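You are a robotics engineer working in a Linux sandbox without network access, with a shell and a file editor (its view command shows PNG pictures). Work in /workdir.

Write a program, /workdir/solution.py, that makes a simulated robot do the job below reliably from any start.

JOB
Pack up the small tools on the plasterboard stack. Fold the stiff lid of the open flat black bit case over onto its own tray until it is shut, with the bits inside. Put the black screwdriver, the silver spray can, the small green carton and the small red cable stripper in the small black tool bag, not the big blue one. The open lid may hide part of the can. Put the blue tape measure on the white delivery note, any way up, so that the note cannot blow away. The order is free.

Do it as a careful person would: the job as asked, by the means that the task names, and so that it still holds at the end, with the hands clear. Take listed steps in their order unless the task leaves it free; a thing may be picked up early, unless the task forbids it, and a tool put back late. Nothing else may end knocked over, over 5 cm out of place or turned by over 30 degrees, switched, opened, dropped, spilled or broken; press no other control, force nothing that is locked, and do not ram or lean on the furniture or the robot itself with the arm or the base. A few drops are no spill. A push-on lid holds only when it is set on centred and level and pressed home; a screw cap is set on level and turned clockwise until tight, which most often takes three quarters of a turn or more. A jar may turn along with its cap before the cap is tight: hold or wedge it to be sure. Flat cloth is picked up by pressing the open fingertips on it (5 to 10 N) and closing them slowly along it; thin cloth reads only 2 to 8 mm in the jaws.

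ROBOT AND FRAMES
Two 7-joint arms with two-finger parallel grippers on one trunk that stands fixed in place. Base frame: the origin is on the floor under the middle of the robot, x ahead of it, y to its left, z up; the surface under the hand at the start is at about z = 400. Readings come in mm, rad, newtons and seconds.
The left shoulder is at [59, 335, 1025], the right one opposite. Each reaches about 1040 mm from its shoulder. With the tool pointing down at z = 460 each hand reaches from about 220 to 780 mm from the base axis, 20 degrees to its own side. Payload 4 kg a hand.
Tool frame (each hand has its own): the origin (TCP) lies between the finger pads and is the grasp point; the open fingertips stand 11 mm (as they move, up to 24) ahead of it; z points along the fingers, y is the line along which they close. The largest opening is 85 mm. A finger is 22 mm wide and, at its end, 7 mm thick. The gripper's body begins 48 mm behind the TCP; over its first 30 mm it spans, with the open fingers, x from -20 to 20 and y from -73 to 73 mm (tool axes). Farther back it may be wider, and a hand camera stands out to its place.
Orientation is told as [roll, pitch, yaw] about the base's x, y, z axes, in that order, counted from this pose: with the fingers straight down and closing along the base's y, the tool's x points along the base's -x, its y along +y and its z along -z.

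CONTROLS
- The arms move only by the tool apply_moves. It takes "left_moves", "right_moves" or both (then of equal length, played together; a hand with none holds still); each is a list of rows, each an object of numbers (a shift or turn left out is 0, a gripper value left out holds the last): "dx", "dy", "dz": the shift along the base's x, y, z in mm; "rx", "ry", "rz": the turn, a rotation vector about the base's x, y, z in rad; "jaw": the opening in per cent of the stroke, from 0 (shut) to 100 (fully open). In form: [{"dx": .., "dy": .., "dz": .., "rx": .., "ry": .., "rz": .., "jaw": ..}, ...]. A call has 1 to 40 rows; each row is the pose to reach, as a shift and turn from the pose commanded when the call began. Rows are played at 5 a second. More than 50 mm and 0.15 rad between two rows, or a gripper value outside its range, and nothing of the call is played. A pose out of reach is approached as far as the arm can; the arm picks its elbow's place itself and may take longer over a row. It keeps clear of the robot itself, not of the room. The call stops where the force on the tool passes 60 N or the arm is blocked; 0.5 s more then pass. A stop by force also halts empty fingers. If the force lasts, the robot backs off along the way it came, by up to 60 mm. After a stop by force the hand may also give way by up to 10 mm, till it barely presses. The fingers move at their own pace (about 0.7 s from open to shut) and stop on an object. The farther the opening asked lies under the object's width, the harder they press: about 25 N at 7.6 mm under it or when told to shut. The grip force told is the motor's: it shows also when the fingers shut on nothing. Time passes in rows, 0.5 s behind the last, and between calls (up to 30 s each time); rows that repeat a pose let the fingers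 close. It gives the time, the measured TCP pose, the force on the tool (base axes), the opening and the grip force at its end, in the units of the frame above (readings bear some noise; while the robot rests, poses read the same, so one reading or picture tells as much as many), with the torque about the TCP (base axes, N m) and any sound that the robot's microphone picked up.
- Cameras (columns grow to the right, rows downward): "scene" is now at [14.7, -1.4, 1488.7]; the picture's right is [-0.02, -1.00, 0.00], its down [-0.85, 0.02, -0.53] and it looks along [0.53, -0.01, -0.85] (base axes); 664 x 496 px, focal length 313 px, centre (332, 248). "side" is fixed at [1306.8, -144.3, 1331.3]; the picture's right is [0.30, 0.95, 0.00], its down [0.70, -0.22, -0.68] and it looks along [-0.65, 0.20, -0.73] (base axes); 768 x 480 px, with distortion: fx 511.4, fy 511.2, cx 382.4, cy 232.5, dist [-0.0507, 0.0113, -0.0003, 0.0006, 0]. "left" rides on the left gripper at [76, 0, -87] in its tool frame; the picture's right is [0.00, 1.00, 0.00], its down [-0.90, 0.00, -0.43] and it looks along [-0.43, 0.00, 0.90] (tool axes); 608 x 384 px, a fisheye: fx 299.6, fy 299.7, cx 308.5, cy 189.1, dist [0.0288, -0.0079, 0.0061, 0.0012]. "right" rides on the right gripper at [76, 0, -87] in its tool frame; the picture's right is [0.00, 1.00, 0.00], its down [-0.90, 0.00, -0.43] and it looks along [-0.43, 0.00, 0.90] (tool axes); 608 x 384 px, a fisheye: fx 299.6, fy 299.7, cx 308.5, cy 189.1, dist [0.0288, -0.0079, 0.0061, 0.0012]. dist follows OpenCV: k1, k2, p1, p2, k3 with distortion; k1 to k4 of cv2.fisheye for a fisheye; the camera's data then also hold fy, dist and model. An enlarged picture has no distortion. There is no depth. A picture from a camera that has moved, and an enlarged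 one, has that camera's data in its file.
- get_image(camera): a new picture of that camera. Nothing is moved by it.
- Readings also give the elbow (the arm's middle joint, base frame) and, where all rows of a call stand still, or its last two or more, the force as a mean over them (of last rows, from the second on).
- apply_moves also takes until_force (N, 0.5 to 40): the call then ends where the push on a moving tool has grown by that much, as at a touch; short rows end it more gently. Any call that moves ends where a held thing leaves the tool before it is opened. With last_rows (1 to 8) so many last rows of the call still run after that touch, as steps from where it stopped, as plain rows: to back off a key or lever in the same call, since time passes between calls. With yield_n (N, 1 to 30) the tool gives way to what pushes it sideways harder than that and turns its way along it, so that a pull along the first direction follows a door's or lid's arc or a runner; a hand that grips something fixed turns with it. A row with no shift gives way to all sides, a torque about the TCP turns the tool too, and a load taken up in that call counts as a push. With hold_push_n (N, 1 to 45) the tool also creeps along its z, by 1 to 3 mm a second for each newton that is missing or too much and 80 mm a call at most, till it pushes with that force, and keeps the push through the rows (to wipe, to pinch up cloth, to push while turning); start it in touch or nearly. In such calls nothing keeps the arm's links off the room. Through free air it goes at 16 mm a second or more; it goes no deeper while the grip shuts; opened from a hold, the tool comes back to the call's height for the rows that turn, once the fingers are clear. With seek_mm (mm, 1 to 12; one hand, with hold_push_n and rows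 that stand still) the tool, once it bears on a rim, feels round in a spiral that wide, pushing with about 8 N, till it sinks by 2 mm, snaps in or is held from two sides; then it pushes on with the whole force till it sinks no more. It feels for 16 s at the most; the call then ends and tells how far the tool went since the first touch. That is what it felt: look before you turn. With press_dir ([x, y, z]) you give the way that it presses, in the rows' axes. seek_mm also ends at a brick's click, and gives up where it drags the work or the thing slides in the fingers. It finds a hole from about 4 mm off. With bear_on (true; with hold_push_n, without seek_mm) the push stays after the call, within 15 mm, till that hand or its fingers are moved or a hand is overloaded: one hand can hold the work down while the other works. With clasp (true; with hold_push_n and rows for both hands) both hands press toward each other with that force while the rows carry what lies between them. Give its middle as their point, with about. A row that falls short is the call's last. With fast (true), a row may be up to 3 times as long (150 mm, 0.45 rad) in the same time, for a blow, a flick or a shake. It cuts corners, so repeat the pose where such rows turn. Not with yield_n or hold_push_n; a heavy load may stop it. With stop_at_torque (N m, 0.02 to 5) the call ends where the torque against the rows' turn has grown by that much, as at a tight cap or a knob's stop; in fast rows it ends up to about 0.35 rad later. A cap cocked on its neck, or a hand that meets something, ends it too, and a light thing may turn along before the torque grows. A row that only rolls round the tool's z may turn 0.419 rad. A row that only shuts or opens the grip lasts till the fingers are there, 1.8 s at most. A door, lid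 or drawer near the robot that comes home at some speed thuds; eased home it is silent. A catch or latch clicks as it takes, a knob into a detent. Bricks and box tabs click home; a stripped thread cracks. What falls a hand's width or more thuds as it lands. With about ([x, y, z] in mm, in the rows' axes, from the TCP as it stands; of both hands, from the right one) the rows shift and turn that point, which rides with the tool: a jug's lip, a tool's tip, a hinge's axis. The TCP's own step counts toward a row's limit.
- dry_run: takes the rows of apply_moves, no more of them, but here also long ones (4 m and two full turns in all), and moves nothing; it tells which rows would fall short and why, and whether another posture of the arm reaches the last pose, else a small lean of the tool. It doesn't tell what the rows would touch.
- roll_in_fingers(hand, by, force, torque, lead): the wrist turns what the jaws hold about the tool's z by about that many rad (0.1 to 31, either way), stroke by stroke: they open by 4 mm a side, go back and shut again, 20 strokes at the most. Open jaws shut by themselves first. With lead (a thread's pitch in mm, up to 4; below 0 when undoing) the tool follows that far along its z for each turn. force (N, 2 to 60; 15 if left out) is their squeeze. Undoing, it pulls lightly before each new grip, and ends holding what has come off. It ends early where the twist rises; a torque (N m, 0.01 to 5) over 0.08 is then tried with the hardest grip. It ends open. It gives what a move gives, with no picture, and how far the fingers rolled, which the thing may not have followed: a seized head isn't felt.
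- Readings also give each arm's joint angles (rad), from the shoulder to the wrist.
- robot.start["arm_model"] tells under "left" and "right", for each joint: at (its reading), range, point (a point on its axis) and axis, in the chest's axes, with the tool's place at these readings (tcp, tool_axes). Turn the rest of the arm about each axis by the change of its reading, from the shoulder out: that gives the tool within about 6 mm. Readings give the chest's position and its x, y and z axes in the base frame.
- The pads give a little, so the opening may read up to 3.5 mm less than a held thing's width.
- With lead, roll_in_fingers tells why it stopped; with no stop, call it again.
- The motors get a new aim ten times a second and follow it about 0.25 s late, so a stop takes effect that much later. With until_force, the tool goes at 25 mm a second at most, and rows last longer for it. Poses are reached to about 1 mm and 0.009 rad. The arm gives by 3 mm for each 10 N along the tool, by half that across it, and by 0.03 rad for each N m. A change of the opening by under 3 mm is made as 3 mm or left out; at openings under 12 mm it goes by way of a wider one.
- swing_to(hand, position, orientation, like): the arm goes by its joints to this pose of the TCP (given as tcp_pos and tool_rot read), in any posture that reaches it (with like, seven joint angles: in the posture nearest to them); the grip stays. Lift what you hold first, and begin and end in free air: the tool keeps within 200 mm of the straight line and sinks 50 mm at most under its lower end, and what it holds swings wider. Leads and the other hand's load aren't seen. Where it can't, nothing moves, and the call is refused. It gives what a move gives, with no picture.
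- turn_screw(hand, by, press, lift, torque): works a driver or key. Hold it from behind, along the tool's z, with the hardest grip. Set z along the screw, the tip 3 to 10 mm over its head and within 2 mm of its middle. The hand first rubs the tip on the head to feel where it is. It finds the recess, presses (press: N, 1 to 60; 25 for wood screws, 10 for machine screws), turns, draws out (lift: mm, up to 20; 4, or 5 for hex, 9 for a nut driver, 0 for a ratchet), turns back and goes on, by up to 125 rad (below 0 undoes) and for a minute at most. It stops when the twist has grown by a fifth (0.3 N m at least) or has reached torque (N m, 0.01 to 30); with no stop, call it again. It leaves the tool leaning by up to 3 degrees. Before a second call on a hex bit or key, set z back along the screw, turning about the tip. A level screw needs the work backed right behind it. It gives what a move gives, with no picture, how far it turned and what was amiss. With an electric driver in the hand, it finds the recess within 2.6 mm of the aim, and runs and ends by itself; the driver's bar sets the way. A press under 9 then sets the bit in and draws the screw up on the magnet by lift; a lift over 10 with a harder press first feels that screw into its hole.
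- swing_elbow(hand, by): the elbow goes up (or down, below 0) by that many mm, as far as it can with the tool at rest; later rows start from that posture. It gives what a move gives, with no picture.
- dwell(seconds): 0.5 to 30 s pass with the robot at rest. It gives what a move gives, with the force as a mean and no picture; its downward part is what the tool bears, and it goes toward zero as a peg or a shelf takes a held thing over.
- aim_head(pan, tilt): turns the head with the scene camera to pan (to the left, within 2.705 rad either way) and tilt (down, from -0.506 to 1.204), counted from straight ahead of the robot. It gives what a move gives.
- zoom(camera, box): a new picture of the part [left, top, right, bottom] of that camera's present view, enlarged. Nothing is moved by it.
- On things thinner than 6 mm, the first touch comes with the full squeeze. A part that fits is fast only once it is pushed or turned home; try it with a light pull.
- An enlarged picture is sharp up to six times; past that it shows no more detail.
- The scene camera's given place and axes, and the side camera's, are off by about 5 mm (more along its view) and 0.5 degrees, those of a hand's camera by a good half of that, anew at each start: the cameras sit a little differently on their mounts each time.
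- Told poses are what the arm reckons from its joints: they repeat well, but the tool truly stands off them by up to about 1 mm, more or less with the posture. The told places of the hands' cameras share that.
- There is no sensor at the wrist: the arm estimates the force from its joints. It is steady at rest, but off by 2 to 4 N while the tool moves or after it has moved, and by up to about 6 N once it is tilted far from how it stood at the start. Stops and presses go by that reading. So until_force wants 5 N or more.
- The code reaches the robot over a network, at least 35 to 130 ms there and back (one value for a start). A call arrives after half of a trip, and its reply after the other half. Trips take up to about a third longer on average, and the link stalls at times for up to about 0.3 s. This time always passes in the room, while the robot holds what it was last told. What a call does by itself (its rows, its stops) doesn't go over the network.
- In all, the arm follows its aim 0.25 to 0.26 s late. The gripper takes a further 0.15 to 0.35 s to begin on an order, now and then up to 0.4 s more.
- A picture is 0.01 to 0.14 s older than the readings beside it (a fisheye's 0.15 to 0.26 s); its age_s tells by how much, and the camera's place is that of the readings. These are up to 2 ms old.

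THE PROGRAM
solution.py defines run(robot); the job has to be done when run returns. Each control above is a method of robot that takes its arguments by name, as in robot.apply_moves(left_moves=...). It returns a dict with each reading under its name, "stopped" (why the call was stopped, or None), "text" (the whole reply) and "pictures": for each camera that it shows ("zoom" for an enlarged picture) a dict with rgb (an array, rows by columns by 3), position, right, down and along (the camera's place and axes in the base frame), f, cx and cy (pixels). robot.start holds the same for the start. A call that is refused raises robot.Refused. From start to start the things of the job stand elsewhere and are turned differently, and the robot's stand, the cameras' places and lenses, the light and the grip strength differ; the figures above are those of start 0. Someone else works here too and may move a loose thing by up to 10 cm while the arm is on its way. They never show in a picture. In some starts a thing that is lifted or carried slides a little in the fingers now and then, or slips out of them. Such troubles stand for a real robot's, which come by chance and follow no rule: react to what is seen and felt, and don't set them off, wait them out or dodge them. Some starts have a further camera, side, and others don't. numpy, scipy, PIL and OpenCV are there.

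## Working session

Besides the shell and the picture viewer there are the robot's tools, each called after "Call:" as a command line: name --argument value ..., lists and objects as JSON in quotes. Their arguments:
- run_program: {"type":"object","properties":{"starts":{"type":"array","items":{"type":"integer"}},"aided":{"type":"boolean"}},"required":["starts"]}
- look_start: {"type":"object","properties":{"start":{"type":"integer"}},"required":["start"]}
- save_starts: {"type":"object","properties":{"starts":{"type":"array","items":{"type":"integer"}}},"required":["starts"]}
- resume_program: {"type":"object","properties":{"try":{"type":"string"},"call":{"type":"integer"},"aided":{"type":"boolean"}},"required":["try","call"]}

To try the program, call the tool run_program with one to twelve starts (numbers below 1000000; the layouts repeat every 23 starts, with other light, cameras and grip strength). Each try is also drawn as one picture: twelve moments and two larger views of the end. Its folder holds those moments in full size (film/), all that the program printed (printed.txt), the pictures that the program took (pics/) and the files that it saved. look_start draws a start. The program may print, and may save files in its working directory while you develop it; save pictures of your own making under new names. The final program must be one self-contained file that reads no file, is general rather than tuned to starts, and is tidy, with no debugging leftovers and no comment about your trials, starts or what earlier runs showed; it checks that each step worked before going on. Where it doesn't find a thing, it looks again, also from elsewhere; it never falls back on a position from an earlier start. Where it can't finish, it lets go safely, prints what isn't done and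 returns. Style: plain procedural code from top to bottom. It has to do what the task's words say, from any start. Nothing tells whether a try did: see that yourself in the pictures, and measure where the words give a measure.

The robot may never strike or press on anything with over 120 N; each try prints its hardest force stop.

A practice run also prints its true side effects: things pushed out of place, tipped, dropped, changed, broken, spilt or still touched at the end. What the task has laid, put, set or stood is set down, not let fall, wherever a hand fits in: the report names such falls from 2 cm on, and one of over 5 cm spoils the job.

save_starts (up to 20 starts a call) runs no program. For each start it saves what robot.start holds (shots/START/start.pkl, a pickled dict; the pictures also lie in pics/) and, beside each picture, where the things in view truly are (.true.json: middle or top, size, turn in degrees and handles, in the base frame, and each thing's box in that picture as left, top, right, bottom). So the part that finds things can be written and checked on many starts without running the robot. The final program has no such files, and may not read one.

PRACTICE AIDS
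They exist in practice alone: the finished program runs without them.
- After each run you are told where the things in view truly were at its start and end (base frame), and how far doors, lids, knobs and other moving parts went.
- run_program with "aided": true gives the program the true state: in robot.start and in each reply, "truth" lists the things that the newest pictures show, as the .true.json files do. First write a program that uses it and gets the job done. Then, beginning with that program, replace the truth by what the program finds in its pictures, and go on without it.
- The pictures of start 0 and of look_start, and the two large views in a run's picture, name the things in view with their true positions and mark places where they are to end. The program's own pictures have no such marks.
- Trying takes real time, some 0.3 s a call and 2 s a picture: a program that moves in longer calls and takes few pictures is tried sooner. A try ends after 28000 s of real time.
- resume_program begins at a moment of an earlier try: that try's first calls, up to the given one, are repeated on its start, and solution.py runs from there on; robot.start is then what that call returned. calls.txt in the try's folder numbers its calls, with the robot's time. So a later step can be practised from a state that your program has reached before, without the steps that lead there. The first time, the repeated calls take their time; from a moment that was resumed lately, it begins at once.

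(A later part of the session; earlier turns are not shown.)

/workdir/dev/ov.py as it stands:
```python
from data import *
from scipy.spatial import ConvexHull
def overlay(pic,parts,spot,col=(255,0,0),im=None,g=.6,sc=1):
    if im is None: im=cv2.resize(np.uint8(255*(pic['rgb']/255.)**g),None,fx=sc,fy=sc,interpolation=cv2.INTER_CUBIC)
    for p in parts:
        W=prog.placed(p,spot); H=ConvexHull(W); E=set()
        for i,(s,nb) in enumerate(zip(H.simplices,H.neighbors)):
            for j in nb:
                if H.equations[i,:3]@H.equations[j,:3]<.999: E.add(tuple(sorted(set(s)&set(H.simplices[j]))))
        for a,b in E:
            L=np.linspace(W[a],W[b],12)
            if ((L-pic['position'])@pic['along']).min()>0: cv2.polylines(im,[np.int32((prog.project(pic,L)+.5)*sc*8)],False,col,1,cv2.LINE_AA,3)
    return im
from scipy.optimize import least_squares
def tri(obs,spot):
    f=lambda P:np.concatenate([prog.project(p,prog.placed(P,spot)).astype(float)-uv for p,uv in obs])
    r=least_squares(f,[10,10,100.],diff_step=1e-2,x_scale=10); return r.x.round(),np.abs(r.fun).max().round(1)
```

```bash
cd /workdir/dev; cat p3_plan.py
```

```text
# ---------------------------------------------------------------- looking about

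def survey(job, height=860.0):
    """Pictures of the work area from both hands."""
    ahead = np.arctan2(job["centre"][1], job["centre"][0])
    job["views"] = []
    for hand, side in (("right", -1), ("left", 1)):
        if job["things"]:
            make_room_for(job, hand)
        for out, aside, pitch in ((460, 190, 0.12), (620, 130, 0.35), (790, 240, 0.35)):
            pose = np.r_[placed([out, aside * side, height - TABLE], [0, 0, ahead]), ahead, pitch, 0]
            play(job, hand, empty_route(job, hand, pose), opening=85)
            job["views"].append(look(job, hand))
        park(job, hand)
    map_board(job)


def take_stock(job):
    """A new survey, and from it the places of all things that are not in the bag yet."""
    survey(job)
    for name in SEARCH:
        if name not in job["done"] & set(TO_PACK):
            before = job["things"].pop(name, None)
            thing = before and find(job, name, job["views"], before) or find(job, name, job["views"])
            job["things"].update({name: thing} if thing else {})


def locate(job, name):
    """Makes sure that a thing's place is known: it is looked for in the last survey, then in new ones from other heights."""
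    for height in (None, 860.0, 790.0):
        if name not in job["things"] and height:
            survey(job, height)
        if name not in job["things"] and job["views"]:
            thing = find(job, name, job["views"])
            job["things"].update({name: thing} if thing else {})
    return name in job["things"]


def look_again(job, hand, name):
    """Renews the place of a known thing with a hand's camera, or drops it if it is not seen. Gives how far it was off."""
    before = job["things"].pop(name)
    thing = find(job, name, [look(job, hand)], before)
    if thing is None:
        return np.inf
    job["things"][name] = thing
    return apart(thing, before)


def check_on(job, hand, name):
    set_jaws(job, hand, 85)
    look_again(job, hand, name)


def forget(job, name):
    job["things"].pop(name, None)
    job["views"] = []


# ---------------------------------------------------------------- planning holds and places

def holds_for(thing):
    """Tool poses in the thing's own frame, and how little each is liked."""
    name, (_, width, height) = thing["name"], size_of(thing)
    level = {"can": 26, "screwdriver": 15.5, "stripper": 20, "tape": max(height - 22, height / 2)}.get(name, height - 11)
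    tip = tip_length(width)
    holds, dislike = [], []
    for heading, (rank, along), pitch in itertools.product((0, np.pi), enumerate(HOLD_PLACES[name]), PITCHES):
        fingers = axes_of([0, 0, 0, heading, pitch, 0])[:, 2]
        back = max(tip - 13, tip + (3 + 11 * abs(np.sin(pitch)) - level) / np.cos(pitch))
        holds.append(np.r_[[along, 0, level] - back * fingers, heading, pitch, 0])
        dislike.append(0.25 * rank + pitch ** 2)
    return np.array(holds), np.array(dislike)


def leaning(thing, holds, lean):
    """The holds with the hand leant to one side, and raised if need be to clear the table."""
    leant, balls = holds + [0, 0, 0, 0, 0, lean], hand_balls(open_for(thing))
    leant[:, 2] += np.maximum(2 + balls[:, 3] - balls_at(leant, balls)[..., 2], 0).max(1)
    return leant


def open_for(thing):
    return min(85, size_of(thing)[1] + 28)


def hold_poses(holds, spots):
    spots = np.asarray(spots, float)[..., None, :]
    place = placed(holds[..., :3], spots)
    return np.concatenate([place, holds[..., 3:] + spots[..., 2:] * [1, 0, 0]], -1)


def load_balls(thing, hold):
    balls = shape_balls(thing)
    return np.c_[(balls[:, :3] - hold[:3]) @ axes_of(hold), balls[:, 3]]


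def crowding(gap):
    return np.where(gap < -2, np.inf, np.maximum(22 - gap, 0) ** 2 / 100)


def cheapest(plans):
    return sorted((plan for plan in plans if plan["cost"] < np.inf), key=lambda plan: plan["cost"])[:24]


def hold_costs(job, hand, thing, holds, spots):
    """The cost of each hold (last axis) with the thing at each spot."""
    poses = hold_poses(holds, spots)
    cost = strain(job, hand, poses)
    possible = np.isfinite(cost)
    if possible.any():
        balls = hand_balls(open_for(thing))
        gap = clearance(balls_at(poses[possible], balls), balls[:, 3], prisms(job, thing["name"]))
        cost[possible] += crowding(gap)
    return cost


def bag_places(job, hand, thing, hold, count=1):
    """The best poses, as (cost, pose), in which a held thing would lie on the bag's floor."""
    bag = job["things"]["bag"]["spot"]
    if np.linalg.norm(bag[:2] - job["shoulder"][hand][:2]) > 900:
        return []
    load = load_balls(thing, hold)
    balls = np.vstack([load, hand_balls(size_of(thing)[1]), hand_balls(size_of(thing)[1] + 12)])
    turns = np.array([[0, 0, 0, end + skew, hold[4], roll] for end in (0, np.pi)
                      for skew in np.radians([-24, -12, 0, 12, 24]) for roll in np.radians(np.arange(-24, 25, 4))])
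    turns[:, 2] = BAG_FLOOR - (balls_at(turns, load)[..., 2] - load[:, 3]).min(1)
    points = balls_at(turns, balls)
    over = np.maximum(points[..., 2] + 12 - BAG_RIM, 0)
    reach = np.where(over < balls[:, 3], np.sqrt(np.maximum(balls[:, 3] ** 2 - over ** 2, 0)), -np.inf)[..., None]
    low, high = (points[..., :2] - reach).min(1), (points[..., :2] + reach).max(1)
    grid = np.array(list(itertools.product(range(-90, 91, 10), range(-45, 46, 5))), float)
    gaps = BAG_ROOM - np.maximum(high[:, None] + grid, -low[:, None] - grid)
    which, where = np.nonzero(gaps.min(-1) > 3)
    if not len(which):
        return []
    local = turns[which] + np.c_[grid[where], np.zeros((len(where), 4))]
    poses = np.c_[placed(local[:, :3] - TABLE * UP, bag), local[:, 3:] + [bag[2], 0, 0]]
    footprint = local[:, None, :2] + points[which, :len(load), :2]
    cost = strain(job, hand, poses + [0, 0, 12, 0, 0, 0])
    cost += (np.maximum([16, 11] - gaps[which, where], 0) ** 2).sum(-1) / 25
    cost += 3 * local[:, 5] ** 2 + np.sin(local[:, 3]) ** 2 + (pile_height(job, footprint).max(1) / 30) ** 2
    cost += 1 - np.minimum(np.abs(footprint.mean(1)) / [60, 30], 1).mean(-1)
    if thing["name"] in BAG_ENDS:
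        beyond = footprint[..., 0].mean(1) * np.sign(unit(bag[2])[:2] @ (bag[:2] - job["shoulder"][hand][:2]))
        cost += 14 * np.maximum(1 - beyond / BAG_ENDS[thing["name"]], 0) ** 2
    best = []
    while len(best) < count and cost.min() < (best[0][0] + 14 if best else np.inf):
        i = cost.argmin()
        best.append((cost[i], unwound(job, hand, poses[i])))
        cost[np.linalg.norm((local[:, :2] - local[i, :2]) / [40, 22], axis=1) < 1] = np.inf
        cost[np.abs(local[:, 3] - local[i, 3]) > 1] = np.inf
    return best


def pile_height(job, points):
    """How high above the bag's floor the packed things may lie at points in the bag's frame."""
    cells = np.stack(np.meshgrid(np.arange(-140, 141, 5), np.arange(-90, 91, 5), indexing="ij"), -1)
    distance = np.linalg.norm(cells[..., None, :] - job["packed"][:, :2], axis=-1)
    heights = (job["packed"][:, 2] * np.clip((45 - distance) / 25, 0, 1)).max(-1, initial=0)
    index = np.rint((points + [140, 90]) / 5).astype(int)
    return heights[index[..., 0], index[..., 1]]


def note_spots(job):
    note = job["things"]["note"]["spot"]
    return np.array([[*note[:2], note[2] + turn] for turn in np.arange(12) * np.pi / 6])


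def goal_costs(job, hand, thing, holds):
    """What it costs to bring the thing to its goal with each hold."""
    if thing["name"] == "tape":
        return hold_costs(job, hand, thing, holds, note_spots(job)).min(0)
    return np.array([(bag_places(job, hand, thing, hold) or [[np.inf]])[0][0] for hold in holds])


def spot_costs(job, thing, spots):
    """How poor spots are for a thing to lie at: close to what stands on the board, or not on bare board."""
    balls = shape_balls(thing)
    points = placed(balls[:, :3], spots[:, None])
    obstacles = list(prisms(job, thing["name"]))
    if "note" in job["things"]:
        obstacles.append(np.r_[job["things"]["note"]["spot"], 50, 28, 0, TABLE + 50])
    gap, room = clearance(points, balls[:, 3], obstacles), on_map(job["room"], points)
    return (np.maximum(60 - gap, 0) / 30 + np.maximum(20 - gap, 0) / 2 + 10 * (room < 3).mean(1)
            + 5 * np.maximum(1 - room.min(1) / 25, 0) ** 2 + on_map(job["off board"], points).max(1))


def free_spots(job, thing):
    """The best spots, with their costs, within reach of both arms where a thing can be laid down for a while."""
    cells = MAP_CELLS[::4, ::4][job["room"][::4, ::4] > 12]
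    far = np.max([np.linalg.norm((cells - job["shoulder"][hand])[:, :2], axis=1) for hand in HANDS], axis=0)
    spots = np.array([[x, y, yaw] for x, y, _ in cells[(far < 900) & (cells[:, 0] > 250)]
                      for yaw in HALF_TURN]).reshape(-1, 3)
    cost = spot_costs(job, thing, spots)
    best = np.argsort(cost)[:400]
    return np.vstack([spots[best], spots[best] + np.pi * UP]), np.tile(cost[best], 2)


def plans_for(job, thing):
    """Ways to take a thing, the best first: straight to its goal, or to a spot from where the goal can be reached."""
    holds, dislike = holds_for(thing)
    finish = {hand: goal_costs(job, hand, thing, holds) for hand in HANDS}
    takes = []
    for hand, lean in itertools.product(HANDS, LEANS):
        leant = leaning(thing, holds, lean)
        grasps = unwound(job, hand, hold_poses(leant, thing["spot"]))
        costs = hold_costs(job, hand, thing, leant, thing["spot"]) + dislike + effort(job, hand, grasps)
        costs += abs(lean) * (6 if thing["name"] in ("can", "screwdriver") else 14)
        takes += [(i, costs[i], {"hand": hand, "hold": holds[i], "grasp": grasps[i]}) for i in np.flatnonzero(costs < np.inf)]
    plans = [dict(take, cost=cost + finish[take["hand"]][i], relay=None) for i, cost, take in takes]
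    if takes and min(plan["cost"] for plan in plans) > 6:
        spots, rough = free_spots(job, thing)
        there = {hand: hold_costs(job, hand, thing, holds, spots) for hand in HANDS}
        onward = 4 + rough + np.minimum(*((there[hand] + dislike + finish[hand]).min(1) for hand in HANDS))
        for i, cost, take in takes:
            costs = cost + there[take["hand"]][:, i] + onward
            plans.append(dict(take, cost=costs.min(initial=np.inf), relay=spots[np.argsort(costs)[:6]]))
    return cheapest(plans)


def way_out(job, thing, hold, grasp):
    """Poses that lift a thing off the table, first drawing it out from under anything that overhangs it."""
    balls = load_balls(thing, hold)
    options = []
    for slide, sign in itertools.product((0, 20, 40, 60, 80), (-1, 1)):
        end = shifted(grasp, sign * slide * unit(grasp[3]) + 7 * UP)
        gap = clearance(balls_at(end, balls), balls[:, 3], prisms(job, thing["name"]))
        options.append((slide / 8 - min(gap, 2) * 3, end))
    end = min(options, key=lambda option: option[0])[1]
    return [shifted(grasp, 7 * UP), end, shifted(end, 20 * UP)]


def goal_poses(job, thing, plan):
    """Poses, the best first, in which the planned hold sets the thing down."""
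    hand, hold = plan["hand"], plan["hold"]
    if plan["relay"] is None and thing["name"] != "tape":
        return [pose for _, pose in bag_places(job, hand, thing, hold, 6)]
    spots = note_spots(job) if plan["relay"] is None else plan["relay"]
    poses = unwound(job, hand, hold_poses(hold[None], spots)[:, 0])
    cost = hold_costs(job, hand, thing, hold[None], spots)[:, 0]
    if plan["relay"] is None:
        cost += 0.2 * np.abs(wrap(spots[:, 2] - thing["spot"][2]))
    else:
        cost += np.arange(len(spots))
    return [poses[i] for i in np.argsort(cost)[:4] if np.isfinite(cost[i])]


def carrying_balls(thing, hold):
    return np.vstack([load_balls(thing, hold), hand_balls(size_of(thing)[1])])


def choose_plan(job, thing):
    """The best plan that has not failed yet and that the arm can follow, from where it stands to the release."""
    for plan in plans_for(job, thing):
        hand, hold, grasp = plan["hand"], plan["hold"], plan["grasp"]
        if any((np.abs(grasp - missed) < [4, 4, 4, 0.1, 0.1, 0.1]).all() for missed in job["missed"]):
            continue
        make_room_for(job, hand)
        approach = empty_route(job, hand, shifted(grasp, 100 * UP))
        out = way_out(job, thing, hold, grasp)
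        taking = np.vstack([approach, line_through([approach[-1], grasp, *out])])
        if not in_reach(job, hand, taking):
            continue
        for goal in goal_poses(job, thing, plan)[:2]:
            carry = route(job, hand, out[-1], goal, carrying_balls(thing, hold), CARRY_MARGIN)
            if in_reach(job, hand, np.vstack([taking, carry, line_through([carry[-1], shifted(goal, 10 * UP)])])):
                close = np.r_[grasp[:2], TABLE + size_of(thing)[2] + 30, grasp[3:]]
                return dict(plan, approach=approach, close=close, opening=open_for(thing))
    return None


def lid_points(case, angles, radius, off):
    """Points that ride with the lid, so far from its hinge and so far off its inner side."""
    return placed(np.c_[radius * np.cos(angles) - off * np.sin(angles) - HINGE_BACK, 0 * angles,
                        radius * np.sin(angles) + off * np.cos(angles) + HINGE_HEIGHT], case["spot"])


def lid_folds(case):
    """Paths on which the jaws hold the lid's edge and turn with it. They bear on the hinge, so that the tray stays put."""
    for end, side, pitch in itertools.product((42, 54), (-1, 1), np.radians([-30, -15, 0, 15, 30])):
        angles = np.radians(np.linspace(LID_ANGLES[case["rest"]], end, 16))
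        radii = LID_LENGTH - 8 - np.minimum(np.arange(16), 2)
        turns = np.c_[np.full((16, 2), [case["spot"][2] + side * np.pi / 2, pitch]), side * (np.pi / 2 - angles)]
        yield np.c_[lid_points(case, angles, radii, LID_THICKNESS / 2), turns], end / 6 - 7 + 3 * pitch ** 2, 55


def fingertip_paths(tips, headings):
    """Paths, with the hand leant every way, on which shut fingertips pass through some points."""
    leans = np.radians([-30, -15, 0, 15, 30])
    for heading, pitch, roll in itertools.product(headings, leans, leans):
        pose = np.r_[0, 0, 0, heading, pitch, roll]
        yield pose + np.c_[tips - 14 * axes_of(pose)[:, 2], 0 * tips], 6 * (pitch ** 2 + roll ** 2), 0


def choose_path(job, name, ways):
    """Of some (path, cost, opening) ways to work on a thing, the best that has room and that an arm can follow."""
    plans, obstacles = [], prisms(job, name)
    for hand, (path, cost, opening) in itertools.product(HANDS, ways):
        path, balls = path + unwound(job, hand, path[0]) - path[0], hand_balls(opening)
        cost += strain(job, hand, path).max() + effort(job, hand, path[0])
        if cost < np.inf:
            cost += crowding(clearance(balls_at(path, balls), balls[:, 3], obstacles).min())
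        close = shifted(path[0], -55 * axes_of(path[0])[:, 2] if opening else 30 * UP)
        plans.append({"cost": cost, "hand": hand, "path": path, "close": close, "opening": opening})
    for plan in cheapest(plans):
        make_room_for(job, plan["hand"])
        approach = empty_route(job, plan["hand"], shifted(plan["close"], 70 * UP))
        if in_reach(job, plan["hand"], np.vstack([approach, plan["close"], plan["path"]])):
            return dict(plan, approach=approach)
    return None


def choose_fold(job, case):
    return choose_path(job, "case", lid_folds(case))


def choose_push(job, case):
    angles = np.radians(np.arange(max(LID_ANGLES[case["rest"]], 42) + 16, 5, -4))
    tips = lid_points(case, angles, 96, LID_THICKNESS + 11)
    return choose_path(job, "case", fingertip_paths(tips, case["spot"][2] + np.array([0, np.pi])))


def choose_drag(job, thing):
    """A path that draws a thing, by its top, to where it can be taken."""
    shifts = np.array([length * unit(angle) for length in (50, 80) for angle in np.arange(16) * np.pi / 8])
    spots, holds = thing["spot"] + shifts, holds_for(thing)[0]
    cost = np.minimum(*(hold_costs(job, hand, thing, holds, spots).min(1).clip(0, 30) for hand in HANDS))
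    cost += spot_costs(job, thing, spots) + spot_costs(job, thing, spots - shifts / 2).clip(0, 20)
    top = placed([HOLD_PLACES[thing["name"]][0], 0, size_of(thing)[2] + 14], thing["spot"])
    tips = np.linspace(top, top + shifts[cost.argmin()], 10)
    return choose_path(job, thing["name"], fingertip_paths(tips, np.arange(8) * np.pi / 4))


def choose_plan_or_drag(job, thing):
    return choose_plan(job, thing) or choose_drag(job, thing)


def reach_for(job, name, planner):
    """Brings a hand to just short of a thing, looking at it from high up and from close by. Gives the plan, or None."""
    off, looked_closely = np.inf, False
    for attempt in range(8):
        thing = job["things"][name]
        plan = planner(job, thing)
        if plan is None:
            if len(job["parked"]) == 2:
                return None
            park_both(job)
            continue
        hand, hover = plan["hand"], plan["approach"][-1]
        away = hover - pose_now(job, hand)
        there = np.linalg.norm(away[:3]) < 40 and np.linalg.norm(away[3:]) < 0.45
        if not there and not play(job, hand, plan["approach"], opening=85):
            off = np.inf
        going_in = off < 25 and (there or attempt > 1)
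        if going_in:
            set_jaws(job, hand, plan["opening"])
            move(job, hand, hover, plan["close"])
            steady = looked_closely and off < 8 or look_again(job, hand, name) < 8
            job["things"][name] = thing
            if steady:
                job["views"], job["heard"] = [], ""
                return plan
            move(job, hand, hover)
        if opening_now(job, hand) < 80:
            set_jaws(job, hand, 85)
        off, looked_closely = look_again(job, hand, name), going_in
        if name not in job["things"]:
            job["unconfirmed"].append(thing)
            break
    forget(job, name)
    return None
```

```bash
cd /workdir/dev; cat p1_motion.py; cat ev.py; cat data.py; cat k10.py; cat sol_wrap.py; ls; ls ../runs
```

```text
# ---------------------------------------------------------------- poses and reach
# A pose is [x, y, z, heading, pitch, roll]. The heading is the side on which the hand's camera sits,
# the pitch swings the fingers toward that side, and the roll turns the hand about that direction.

def axes_of(poses):
    angles = np.asarray(poses, float)[..., [3, 5, 4]] * [1, 1, -1]
    turn = Rotation.from_euler("ZXY", angles.reshape(-1, 3)).as_matrix()
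    return turn.reshape(angles.shape + (3,)) * [1, -1, -1]


def shifted(pose, by):
    return pose + np.r_[by, 0, 0, 0]


def bearing(job, hand, poses):
    """The direction from the shoulder; at this heading the last joint stands in the middle of its range."""
    offset = poses[..., :3] - job["shoulder"][hand]
    return np.arctan2(offset[..., 1], offset[..., 0])


def pose_now(job, hand):
    place = np.array(job["read"][hand + "_tcp_pos"])
    turn = Rotation.from_euler("xyz", job["read"][hand + "_tool_rot"]).as_matrix() * [-1, -1, 1]
    heading, roll, pitch = Rotation.from_matrix(turn).as_euler("ZXY")
    joints = job["read"][hand + "_joint angles"]
    twist = joints[6] + joints[4] * np.cos(joints[5])
    near = bearing(job, hand, place) + (-twist if hand == "left" else twist)
    return np.r_[place, near + wrap(heading - near), -pitch, roll]


def opening_now(job, hand):
    return job["read"][hand + "_gripper_width"]


def unwound(job, hand, poses):
    poses = np.array(poses, float)
    middle = bearing(job, hand, poses)
    poses[..., 3] = middle + wrap(poses[..., 3] - middle)
    return poses


def strain(job, hand, poses):
    """How awkward poses are for an arm; infinite where they are out of its reach."""
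    fingers = axes_of(poses)[..., 2]
    arm = poses[..., :3] - WRIST * fingers - job["shoulder"][hand]
    stretch = np.linalg.norm(arm, axis=-1)
    bend = np.arccos(np.clip((arm * fingers).sum(-1) / stretch, -1, 1))
    straight = np.arccos(np.clip((stretch ** 2 + FOREARM ** 2 - UPPER_ARM ** 2) / (2 * stretch * FOREARM), -1, 1))
    twist = np.abs(wrap(poses[..., 3] - bearing(job, hand, poses)))
    across = np.arctan2(arm[..., 1], arm[..., 0]) * (-1 if hand == "left" else 1)
    cost = (np.maximum(stretch - 705, 0) ** 2 / 500 + 2 * np.maximum(straight + 0.15 - bend, 0)
            + 3 * np.maximum(twist - 2.3, 0) + 50 * np.maximum(across - 1.17, 0))
    return np.where((stretch > MAX_STRETCH) | (stretch < MIN_STRETCH), np.inf, cost)


def effort(job, hand, poses):
    """A small price on changing hands and on turning the wrist, so that a plan once begun is kept."""
    return np.abs(poses[..., 3:] - pose_now(job, hand)[3:]) @ [0.1, 0.3, 0.3] + 0.5 * (hand in job["parked"])


# ---------------------------------------------------------------- room for the hand
# The hand and its load are balls [x, y, z, radius]; what stands on the table is upright prisms
# [x, y, yaw, half length, half width, corner radius, top].

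def tip_length(opening):
    return 24 - 13 * (opening / 85) ** 2.3


def hand_balls(opening):
    tip, half = tip_length(opening), opening / 2
    knuckle, elbow = np.array([half + 22, tip - 49]), np.array([55 + 0.095 * opening, -64 - 0.27 * opening])
    balls = []
    for x, y in itertools.product((-1, 1), repeat=2):
        balls += [[5 * x, y * (half + 6), tip - back, 7] for back in (6, 18, 30)]
        balls += [[10 * x, y * side, z, 8.5] for side, z in np.linspace(knuckle, elbow - [1, 0], 4)]
        balls += [[-42, 8 * y, -102 + 10 * x, 13]]
    balls += [[0, 0, -68, 20], [0, -24, -80, 20], [0, 24, -80, 20], [81, 0, -99, 22], [55, 0, -114, 9]]
    balls += [[60, y, -152, 17] for y in (-30, 0, 30)]
    balls += [[0, 0, z, 39] for z in range(-125, -290, -25)] + [[0, 0, -WRIST, 60]]
    return np.array(balls, float)


def shape_balls(thing):
    balls = []
    for part in shape_of(thing):
        low, high = part.min(0), part.max(0)
        radius = min(9, (high - low).min() / 2)
        xs = np.linspace(low[0] + radius, high[0] - radius, int((high - low)[0] / 22) + 2)
        ys, zs = ((low[i] + radius, high[i] - radius) for i in (1, 2))
        balls += [[x, y, z, radius] for x, y, z in itertools.product(xs, ys, zs)]
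    return np.unique(balls, axis=0)


def prisms(job, without=None):
    rows = []
    for name, thing in job["things"].items():
        if name in BULK:
            rows += [[*thing["spot"], *outline, TABLE + height] for *outline, height in BULK[name]]
        elif name not in (without, "note"):
            for part in shape_of(thing):
                low, high = part.min(0), part.max(0)
                middle, half = placed((low + high) / 2, thing["spot"]), (high - low) / 2
                rows.append([*middle[:2], thing["spot"][2], *half[:2], half[0] * (name == "spool"), TABLE + high[2]])
    return np.array(rows)


def balls_at(poses, balls):
    return poses[..., None, :3] + balls[:, :3] @ np.swapaxes(axes_of(poses), -1, -2)


def beside(points, prism):
    """The distance from a prism in plan view, below zero inside it."""
    local = np.abs(turned(points - [prism[0], prism[1], 0], -prism[2])[..., :2]) - prism[3:5] + prism[5]
    return np.linalg.norm(np.maximum(local, 0), axis=-1) + np.minimum(local.max(-1), 0) - prism[5]


def clearance(points, radii, obstacles):
    gap = np.full(points.shape[:-2], np.inf)
    for prism in obstacles:
        side, above = beside(points, prism), points[..., 2] - prism[6]
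        distance = np.hypot(np.maximum(side, 0), np.maximum(above, 0)) + np.minimum(np.maximum(side, above), 0)
        gap = np.minimum(gap, (distance - radii).min(-1))
    return gap


def rise_needed(poses, balls, obstacles, margin):
    points = balls_at(poses, balls)
    level = np.full(points.shape[:-1], TABLE)
    for prism in obstacles:
        level = np.where(beside(points, prism) < balls[:, 3] + 25, np.maximum(level, prism[6]), level)
    return np.maximum((level + margin + balls[:, 3] - points[..., 2]).max(-1), 0)


# ---------------------------------------------------------------- moving

def line_through(poses, step=45.0):
    """Poses at most one row apart, along straight legs."""
    path = []
    for a, b in zip(poses[:-1], poses[1:]):
        rows = max(np.linalg.norm(b[:3] - a[:3]) / step, np.linalg.norm(b[3:] - a[3:]) / min(0.12, step / 120))
        path += list(np.linspace(a, b, int(rows) + 2)[1:])


def route(job, hand, start, goal, balls, margin):
    """A way that stays in reach and rises over whatever lies between its ends."""
    way = np.vstack([start, line_through([start, goal], 35)])
    arm = way[:, :3] - WRIST * axes_of(way)[..., 2] - job["shoulder"][hand]
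    out = np.hypot(arm[:, 0], arm[:, 1])
    allowed = np.clip(out, 250, np.sqrt(np.maximum(MAX_STRETCH ** 2 - arm[:, 2] ** 2, 250 ** 2)))
    way[1:, :2] += (arm[:, :2] * (allowed / out - 1)[:, None])[1:]
    needed = way[:, 2] + rise_needed(way, balls, prisms(job), margin)
    rows_apart = np.abs(np.subtract.outer(np.arange(len(way)), np.arange(len(way))))
    way[:, 2] = (needed - 28 * np.maximum(rows_apart - 1, 0)).max(1)
    return line_through([start, *way])


def rows_for(job, hand, path, opening=None):
    now = pose_now(job, hand)
    turns = Rotation.from_matrix(axes_of(path) @ axes_of(now).T).as_rotvec()
    jaw = {} if opening is None else {"jaw": float(np.clip(opening / 0.85, 0, 100))}
    return {hand + "_moves": [dict(zip(("dx", "dy", "dz", "rx", "ry", "rz"), map(float, row)), **jaw)
                              for row in np.c_[path[:, :3] - now[:3], turns]]}


def in_reach(job, hand, path):
    chosen = np.unique(np.linspace(0, len(path) - 1, min(40, len(path) // 2 + 2)).round().astype(int))
    try:
        return "short" not in job["robot"].dry_run(**rows_for(job, hand, path[chosen]))["text"]
    except job["robot"].Refused:
        return False


def play(job, hand, path, opening=None, **options):
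    """Runs a path, and tells whether the hand came to its end without a stop."""
    job["parked"].discard(hand)
    path = line_through([pose_now(job, hand), *path], 49)
    for first in range(0, len(path), 39):
        part = path[first:first + 39]
        reply = job["robot"].apply_moves(**rows_for(job, hand, np.vstack([part, part[-1]]), opening), **options)
        job["read"].update(reply)
        job["heard"] += reply["text"]
        if reply["stopped"] or np.linalg.norm(reply[hand + "_tcp_pos"] - part[-1, :3]) > 12:
            return False
    return True


def move(job, hand, *poses, step=45.0, **options):
    return play(job, hand, line_through([pose_now(job, hand), *poses], step), **options)


def set_jaws(job, hand, opening):
    rows = rows_for(job, hand, pose_now(job, hand)[None], opening)
    job["read"].update(job["robot"].apply_moves(**rows))


def empty_route(job, hand, goal):
    return route(job, hand, pose_now(job, hand), goal, hand_balls(85), 50)


def park(job, hand):
    """Takes an empty hand up and to the side, with the elbow up and the wrist unwound."""
    if hand in job["parked"]:
        return
    side = 1 if hand == "left" else -1
    goal = np.array([300, 600 * side, 950, 0.85 * side, 0, 0])
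    now = pose_now(job, hand)
    high = shifted(now, max(0, 720 - now[2]) * UP)
    way = np.vstack([line_through([now, high]), route(job, hand, high, goal, hand_balls(85), 50)])
    arrived = play(job, hand, way)
    joints = np.array(job["read"][hand + "_joint angles"])
    if pose_now(job, hand)[2] > 700 and (not arrived or abs(joints[4]) > 1 or abs(joints[6]) > 1 or joints[5] < 0):
        turn = Rotation.from_matrix(axes_of(goal) * [-1, 1, -1]).as_euler("xyz")
        try:
            job["read"].update(job["robot"].swing_to(hand=hand, position=goal[:3].tolist(), orientation=turn.tolist(),
                                                     like=[-0.85, 0.25, 0, 1.92, 0, 0.98, 0]))
        except job["robot"].Refused:
            return
    job["parked"].add(hand)


def park_both(job):
    for hand in HANDS:
        park(job, hand)


def make_room_for(job, hand):
    park(job, HANDS[1 - HANDS.index(hand)])


"ev.py survey|near names [run pattern]"
from data import *
import time,multiprocessing as mp,os
cv2.setNumThreads(1)
exec(os.environ.get('X',''),vars(prog))
SYM=dict(carton=np.pi,stripper=np.pi,tape=np.pi,note=np.pi,bag=np.pi,spool=1e-9); SYM['big bag']=np.pi
def err(t,T):
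    if t is None or T is None: return None
    d=prog.turned(np.r_[t['spot'][:2]-T['spot'][:2],0],-T['spot'][2]); p=SYM.get(t['name'],2*np.pi)
    return np.r_[d[:2],np.degrees((t['spot'][2]-T['spot'][2]+p/2)%p-p/2),t['rest']-T['rest']]
def hide(v,t): return dict(v,seen=v['seen']*(1-cv2.dilate(prog.silhouette(v,[t]),np.ones((25,25)))))
def one(a):
    r,mode,names=a; R=load(r); V={}; out=[]
    def view(i):
        if i not in V: s=R['shots'][i]; V[i]=prog.prepare(s['picture'],np.vstack([s['balls'],np.linspace([0, 0, 0, 170], [0, 0, 1000, 130], 10)]),s['centre'])
        return V[i]
    hand=lambda ids:[i for i in ids if R['shots'][i]['picture'].get('model')=='fisheye']
    job=dict(centre=R['shots'][0]['centre'],things={},unconfirmed=[],lid=prog.LID_UP if mode=='survey' else prog.LID_ANYWHERE)
    T=first_truth(R); T.update(truthy.fixtures(T['bag']['spot']))
    job['views']=[view(i) for i in hand(R['finds'][0]['views'])]; prog.map_board(job)
    if mode=='absent0':
        for n in list(prog.SEARCH)[3:]:
            if n in T and (n in names or names==['all']):
                job['things']={k:v for k,v in T.items() if k!=n}
                t=prog.find(job,n,[hide(v,T[n]) for v in job['views']]); out.append((r,0,n,t,err(t,T.get(n)),0))
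    elif mode=='survey':
        for n in prog.SEARCH:
            if n in names or names==['all']:
                t0=time.process_time(); t=prog.find(job,n,[view(i) for i in hand(R['finds'][0]['views'])]); out.append((r,0,n,t,err(t,T.get(n)),time.process_time()-t0))
            if n in T: job['things'][n]=T[n]
    else:
        cnt={}
        for f in R['finds'][10:]:
            n=f['name']
            if (n in names or names==['all']) and n!='bag' and f['truth'] and (f['near'] is None)==(mode=='again'):
                cnt[n]=cnt.get(n,0)+1
                if cnt[n]>5: continue
                job['things']={k:(T[k] if k in('big bag',) else v) for k,v in f['things'].items()}; near=f['near']
                if mode=='moved':
                    g=np.random.default_rng(f['views'][0]); near=dict(near,spot=near['spot']+np.r_[g.uniform(40,100)*prog.unit(g.uniform(0,7))[:2],g.normal(0,.15)])
                VV=[view(i) for i in hand(f['views'])]
                if mode=='absent': VV=[hide(v,f['truth']) for v in VV]
                t0=time.process_time(); t=prog.find(job,n,VV,near); out.append((r,f['views'][0],n,t,err(t,f['truth']),time.process_time()-t0))
            if len(V)>12: V.clear()
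    return out
if __name__=='__main__':
    mode=sys.argv[1]; names=sys.argv[2].split(','); rs=runs(*sys.argv[3:])
    with mp.Pool(2) as p: O=sum(p.map(one,[(r,mode,names) for r in rs],1),[])
    pickle.dump(O,open('/tmp/ev.pkl','wb'))
    for n in prog.SEARCH:
        o=[x for x in O if x[2]==n]
        if not o: continue
        lim=[25,15,6] if n=='big bag' else [9,7,8]
        good=[x for x in o if x[4] is not None and (np.abs(x[4][:3])<lim).all() and x[4][3]==0]; bad=[x for x in o if not any(x is g for g in good)]
        if good:
            E=np.array([x[4] for x in good]); S=np.array([x[3]['score'] for x in good])
            print(f"{n:11} {len(good)}/{len(o)} mean",E[:,:3].mean(0).round(1),'sd',E[:,:3].std(0).round(1),'score',np.percentile(S,[0,10,50]),f'cpu {np.mean([x[5] for x in o]):.1f}')
        if mode[:6]=='absent': print(n,'false scores',np.sort([x[3]['score'] for x in bad if x[3]])[::-1][:8],len(o)); continue
        for x in bad[:6]: print('    ',n,x[0],x[1],None if x[4] is None else x[4].round(),x[3] and round(float(x[3]['score']),2))
import glob,pickle,sys,numpy as np,cv2
sys.path.insert(0,'/workdir/dev')
import prog,truthy
np.set_printoptions(suppress=True,precision=2,linewidth=200)
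def runs(pat='01*'): return sorted(f.split('/')[-2] for p in pat.split(',') for f in glob.glob(f'/workdir/runs/{p}/rec.pkl'))
def load(r): return pickle.load(open(f'/workdir/runs/{r}/rec.pkl','rb'))
def first_truth(R):
    T={}
    for i in R['finds'][0]['views']: T.update(truthy.convert(R['shots'][i]['truth']))
    return T
def patch(pic,spot,z,half=(110,70),step=1.,img=None):
    u,v=np.meshgrid(np.arange(-half[0],half[0],step),np.arange(half[1],-half[1],-step))
    P=prog.placed(np.stack([u,v,0*u+z-400],-1),spot); uv=prog.project(pic,P)
    return cv2.remap(np.ascontiguousarray(pic['rgb'] if img is None else img),uv[...,0],uv[...,1],cv2.INTER_LINEAR)
def save(rows,name='a'):
    w=max(sum(i.shape[1] for i in r) for r in rows)
    rows=[np.hstack([np.pad(i,((0,max(j.shape[0] for j in r)-i.shape[0]),(0,0),(0,0))) for i in r]) for r in rows]
    cv2.imwrite(f'/workdir/view/{name}.png',np.vstack([np.pad(r,((0,0),(0,w-r.shape[1]),(0,0))) for r in rows])[...,::-1])
"crops round the true can in the second survey: k10.py patterns"
from data import *
rows=[]
for r in runs(sys.argv[1]):
    R=load(r); f=[f for f in R['finds'] if f['name']=='can' and len(f['views'])>4 and f['truth']]
    f=f[min(1,len(f)-1)]; row=[]
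    for i in f['views']:
        p=R['shots'][i]['picture']; c=prog.project(p,prog.placed([0,0,26],f['truth']['spot']))
        im=cv2.getRectSubPix(np.ascontiguousarray(p['rgb']),(110,110),(float(c[0]),float(c[1]))) if 0<c[0]<608 and 0<c[1]<384 else np.zeros((110,110,3),np.uint8)
        row.append(cv2.resize(im,(220,220),interpolation=cv2.INTER_CUBIC))
    row=[row[k] for k in (1,2,4,5)]
    cv2.putText(row[0],r[-7:]+' %.2f'%(f['found']['score'] if f['found'] else 0),(4,14),0,.5,(255,255,0),1); rows.append(row)
save([sum(rows[i:i+2],[]) for i in range(0,len(rows),2)])
import sys; sys.path.insert(0,'/workdir/dev')
import wrap
def run(robot): wrap.run(robot,use_truth=False)
__pycache__
base.py
build.py
c1.py
c10.py
c2.py
c3.py
c4.py
c5.py
c6.py
c7.py
c8.py
c9.py
carve.py
data.py
e1.py
e10.py
e11.py
e12.py
e13.py
e14.py
e15.py
e2.py
e3.py
e4.py
e5.py
e6.py
e7.py
e8.py
e9.py
ed.py
ev.py
fe.py
fit.py
fit2.py
k0.py
k1.py
k10.py
k2.py
k3.py
k4.py
k5.py
k6.py
k7.py
k8.py
k9.py
lg.sh
motion.py
offplan.py
old
ov.py
p0_head.py
p1_motion.py
p2_vision.py
p3_plan.py
p4_task.py
pe.py
prog.py
sheet.py
sol_wrap.py
summ.sh
t1.py
truthy.py
v1.py
v2.py
v3.py
v4.py
v5.py
wrap.py
003_start0
004_start0
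005_start0
006_start2
006_start3
006_start5
006_start6
007_start2
007_start5
007_start6
008_start2
009_start0
009_start1
009_start3
009_start4
009_start8
010_start10
010_start3
010_start5
010_start6
010_start7
010_start9
011_start11
011_start12
011_start13
011_start14
011_start15
011_start16
011_start17
011_start18
012_start13
012_start15
012_start19
012_start20
013_start13
013_start2
013_start21
013_start22
014_start23
014_start25
015_start26
015_start27
015_start29
015_start31
015_start36
015_start38
016_start13
016_start3
017_start24
017_start28
017_start30
017_start32
017_start33
017_start34
018_start32
019_start35
019_start37
019_start39
019_start40
019_start41
019_start42
019_start43
019_start44
019_start45
020_start44
020_start46
020_start47
020_start48
020_start49
020_start50
020_start51
020_start52
020_start53
020_start54
020_start55
020_start56
021_start48
021_start57
021_start58
021_start59
021_start60
021_start61
021_start62
021_start63
021_start64
021_start65
021_start66
021_start67
```

```bash
cd /workdir/dev; cat wrap.py; cat truthy.py; cat sheet.py; cat k5.py
```

```text
"dev hooks round prog: log, picture records, optional truth-backed find"
import sys, pickle, time, functools, traceback, numpy as np
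sys.path.insert(0,'/workdir/dev')
import prog, truthy
np.set_printoptions(suppress=True,precision=2,linewidth=200)
def run(robot,use_truth=False,entry=None):
    logf=open('log.txt','w'); log=functools.partial(print,file=logf,flush=True)
    S=dict(truth=None,depth=0,t=0,n=0); shots=[]; finds=[]
    class Spy:
        start=robot.start; Refused=robot.Refused
        def __getattr__(s,k):
            def f(**kw):
                S['n']+=1
                try: r=getattr(robot,k)(**kw)
                except robot.Refused as e: log('   '*S['depth'],'REFUSED',k,e); raise
                S['t']=r.get('time_s',S['t'])
                if r['pictures']: S['truth']=r.get('truth')
                if k=='dry_run':
                    if 'short' in r['text']: log('   '*S['depth'],'dry:',r['text'][:170])
                elif k in('apply_moves','swing_to'):
                    h=kw.get('hand') or ('left' if 'left_moves' in kw else 'right')
                    extra=[l[:110] for l in r['text'].split('\n') if not l.startswith(('left_','right_','chest','head','time_s','left joints','right joints'))]
                    log('   '*S['depth'],f"#{S['n']} {r['time_s']:.0f}s {k[:5]} {h} n={len(kw.get(h+'_moves',[]))}",np.round(r[h+'_tcp_pos']).tolist(),'w',r[h+'_gripper_width'],r[h+'_gripper_force'],'F',r[h+'_wrist_force'],'J',np.round(r[h+'_joint angles'],1).tolist(),*extra)
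                return r
            return f
    prep=prog.prepare
    def prepare(picture,balls,centre):
        v=prep(picture,balls,centre); v['id']=len(shots); v['truth']=S['truth']
        shots.append(dict(picture=picture,balls=balls,centre=centre,truth=S['truth'],t=S['t'])); return v
    prog.prepare=prepare
    find=prog.find
    def find2(job,name,views,near=None):
        T={}
        for v in views: T.update(truthy.convert(v['truth']))
        if 'bag' in T and 'fix' not in S: S['fix']=truthy.fixtures(T['bag']['spot'])
        T.update(S.get('fix',{})); t=T.get(name)
        if t and name not in('bag','big bag','case','note','spool') and t['raw'].get('foot_top_z',[400])[0]>412: t=None
        t0=time.process_time()
        if use_truth:
            r=t and {k:t[k] for k in('name','rest','spot')}
            if r and near and name in('bag','note','carton','tape','stripper') and abs(prog.wrap(r['spot'][2]-near['spot'][2]))>np.pi/2: r['spot'][2]+=np.pi
        else: r=find(job,name,views,near)
        finds.append(dict(name=name,views=[v['id'] for v in views],near=near,found=r,truth=t,things=dict(job['things'])))
        log('   '*S['depth'],'find',name,[v['id'] for v in views],r and (r['spot'],r['rest'],round(r.get('score',0),2)),'true',t and (t['spot'],t['rest']),f'{time.process_time()-t0:.1f}s')
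        return r
    prog.find=find2
    def trace(n,show=lambda r:r):
        f=getattr(prog,n,None)
        if f is None: return
        def g(job,*a,**k):
            log('   '*S['depth'],'>',n,*[x for x in a if isinstance(x,str)]); S['depth']+=1; t0=time.process_time()
            r=f(job,*a,**k); S['depth']-=1; log('   '*S['depth'],'<',n,show(r),f'cpu {time.process_time()-t0:.1f}'); return r
        setattr(prog,n,g)
    for n in 'take_stock put_down_here survey drag_clear fold_lid press_lid shut_case deliver take put_on_table put_in_bag give_up_load touch_down'.split(): trace(n)
    trace('choose_plan',lambda p:p and (p['hand'],round(float(p['cost']),1),p['hold'][:5],p['grasp'][5].round(2),None if p['relay'] is None else p['relay'][0]))
    trace('choose_path',lambda p:p and (p['hand'],round(float(p['cost']),1),p['path'][0],p['path'][-1]))
    trace('carry_over')
    try: (entry or prog.run)(Spy())
    except Exception: log(traceback.format_exc()); raise
    finally: pickle.dump(dict(shots=shots,finds=finds),open('rec.pkl','wb'))
import numpy as np
NAMES={'panel pins box':'carton','cable stripper':'stripper','flat screwdriver':'screwdriver','silicone spray can':'can','tape measure':'tape','delivery note':'note','bit case lid':'case','small tool bag':'bag'}
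LID=(100,112,86,65,42,20,0)
def convert(truth):
    out={}
    for t in truth or []:
        n=NAMES.get(t['name'])
        if not n: continue
        rest=0
        if n=='case':
            a=np.array(t['axis']); y=np.arctan2(a[0],-a[1]); c=np.array(t['pivot'][:2])+57*np.array([np.cos(y),np.sin(y)]); spot=[*c,y]; rest=int(np.argmin(np.abs(np.array(LID)-t['now'])))
        elif n=='note':
            c=np.array(t['own_corners']); d=c[2]-c[1]; spot=[*t['centre'][:2],np.arctan2(d[1],d[0])]
        else:
            y=np.radians(t['yaw'])-(np.pi/2 if n=='can' else 0); spot=[*(t.get('centre') or t['top'])[:2],y]
            if n in('tape','carton') and 'foot_top_z' in t:
                h=t['foot_top_z'][1]-t['foot_top_z'][0]; rest=int(np.argmin(np.abs(np.array([67,32] if n=='tape' else [40,50,70])-h)))
        out[n]=dict(name=n,rest=rest,spot=np.array(spot,float),raw=t)
    return out
def fixtures(bag):
    "blue bag and spool from the (unmoved) black bag"
    r=bag[2]-np.radians(6); c,s=np.cos(r),np.sin(r); f=lambda x,y,a:np.array([bag[0]+c*(x-302)-s*(y-707),bag[1]+s*(x-302)+c*(y-707),a+r])
    return {'spool':dict(name='spool',rest=0,spot=f(683,451,0)),'big bag':dict(name='big bag',rest=0,spot=f(963,158,np.radians(93)))}
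import sys,pickle,numpy as np,cv2
# sheet.py run ids... [-s scale] [-g gamma]
a=sys.argv[1:]; sc=1; g=1; cols=3
while a[0].startswith('-'):
    k,v=a[:2]; a=a[2:]
    if k=='-s': sc=float(v)
    if k=='-g': g=float(v)
    if k=='-c': cols=int(v)
ims=[]
for x in a:
    if not x.isdigit(): R=pickle.load(open(f'/workdir/runs/{x}/rec.pkl','rb')); nm=x; continue
    im=np.array(R['shots'][int(x)]['picture']['rgb']); im=(255*(im/255.)**g).astype(np.uint8)
    im=cv2.resize(im,(int(608*sc),int(608*sc*im.shape[0]/im.shape[1])),interpolation=cv2.INTER_AREA if sc<1 else cv2.INTER_CUBIC)
    cv2.putText(im,f'{nm} {x}',(4,14),0,.45,(255,255,0),1); ims.append(im)
h=max(i.shape[0] for i in ims); ims=[np.pad(i,((0,h-i.shape[0]),(0,0),(0,0))) for i in ims]
while len(ims)%cols: ims.append(ims[0]*0)
cv2.imwrite('/workdir/view/sheet.png',np.vstack([np.hstack(ims[i:i+cols]) for i in range(0,len(ims),cols)])[...,::-1])
"k5.py run ids: pictures with the fit that the run made"
from data import *
from ov import *
R=load(sys.argv[1]); A=[]
for i in map(int,sys.argv[2:]):
    s=R['shots'][i]; v=dict(s['picture'],seen=prog.unhidden(s['picture'],s['balls'])); im=None
    for f in R['finds']:
        if i in f['views'] and f['found']: im=overlay(v,prog.shape_of(f['found']),f['found']['spot'],im=im)
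    A.append(overlay(v,[],0) if im is None else im)
save([A[i:i+2] for i in range(0,len(A),2)])
ctx3: map_board fixed with warmth (e6.py). pe.py name = print all errors of last ev. can tuning in k1.py (cached views)
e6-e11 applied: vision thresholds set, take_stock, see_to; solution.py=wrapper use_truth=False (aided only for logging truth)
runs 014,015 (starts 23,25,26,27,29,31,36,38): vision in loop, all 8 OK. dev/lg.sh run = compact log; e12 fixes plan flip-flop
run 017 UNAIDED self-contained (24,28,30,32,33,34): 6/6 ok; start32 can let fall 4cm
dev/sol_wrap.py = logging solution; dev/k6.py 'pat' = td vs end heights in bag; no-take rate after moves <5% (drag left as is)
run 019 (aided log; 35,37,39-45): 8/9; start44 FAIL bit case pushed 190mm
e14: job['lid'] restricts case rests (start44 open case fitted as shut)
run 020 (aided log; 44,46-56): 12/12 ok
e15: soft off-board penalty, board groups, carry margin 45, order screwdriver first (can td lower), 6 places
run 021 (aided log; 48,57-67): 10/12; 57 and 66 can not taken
```

```bash
cd /workdir/dev; time python3 ev.py survey 'big bag,can,spool' '01[1-5]*,019*,02*'
```

```text
big bag     53/57 mean [-0.6 -2.3 -0.8] sd [3.5 4.5 1.5] score [0.22 0.24 0.27] cpu 1.3
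     big bag 011_start13 0 [ -7. -16.  -2.   0.] 0.22
     big bag 011_start17 0 None None
     big bag 013_start13 0 [ -8. -16.  -3.   0.] 0.27
     big bag 021_start57 0 None None
spool       44/57 mean [ 2.6  3.1 -0. ] sd [2.7 1.7 0. ] score [0.26 0.32 0.37] cpu 0.6
     spool 011_start11 0 [-2. 10.  0.  0.] 0.36
     spool 011_start14 0 [4. 8. 0. 0.] 0.38
     spool 011_start17 0 None None
     spool 012_start13 0 [10.  2.  0.  0.] 0.33
     spool 013_start13 0 [9. 2. 0. 0.] 0.33
     spool 014_start23 0 [0. 8. 0. 0.] 0.42
can         38/57 mean [-3.8 -0.8 -1.5] sd [2.1 3.5 3. ] score [0.14 0.16 0.18] cpu 2.0
     can 011_start12 0 [-0. -7.  4.  0.] 0.16
     can 011_start13 0 [-2.  8. -7.  0.] 0.15
     can 011_start16 0 [ -8.   7. 176.   0.] 0.14
     can 011_start17 0 None None
     can 012_start13 0 [ -6.  14. -10.   0.] 0.19
     can 012_start19 0 [ -2. -10.  -0.   0.] 0.15
real	2m9.648s
user	4m6.647s
sys	0m7.363s
```

```bash
cd /workdir/dev; python3 sheet.py -s 0.9 -c 3 021_start57 1 2 4 5 011_start17 2 5 021_start66 1 2 5
```

```text
(no output)
```

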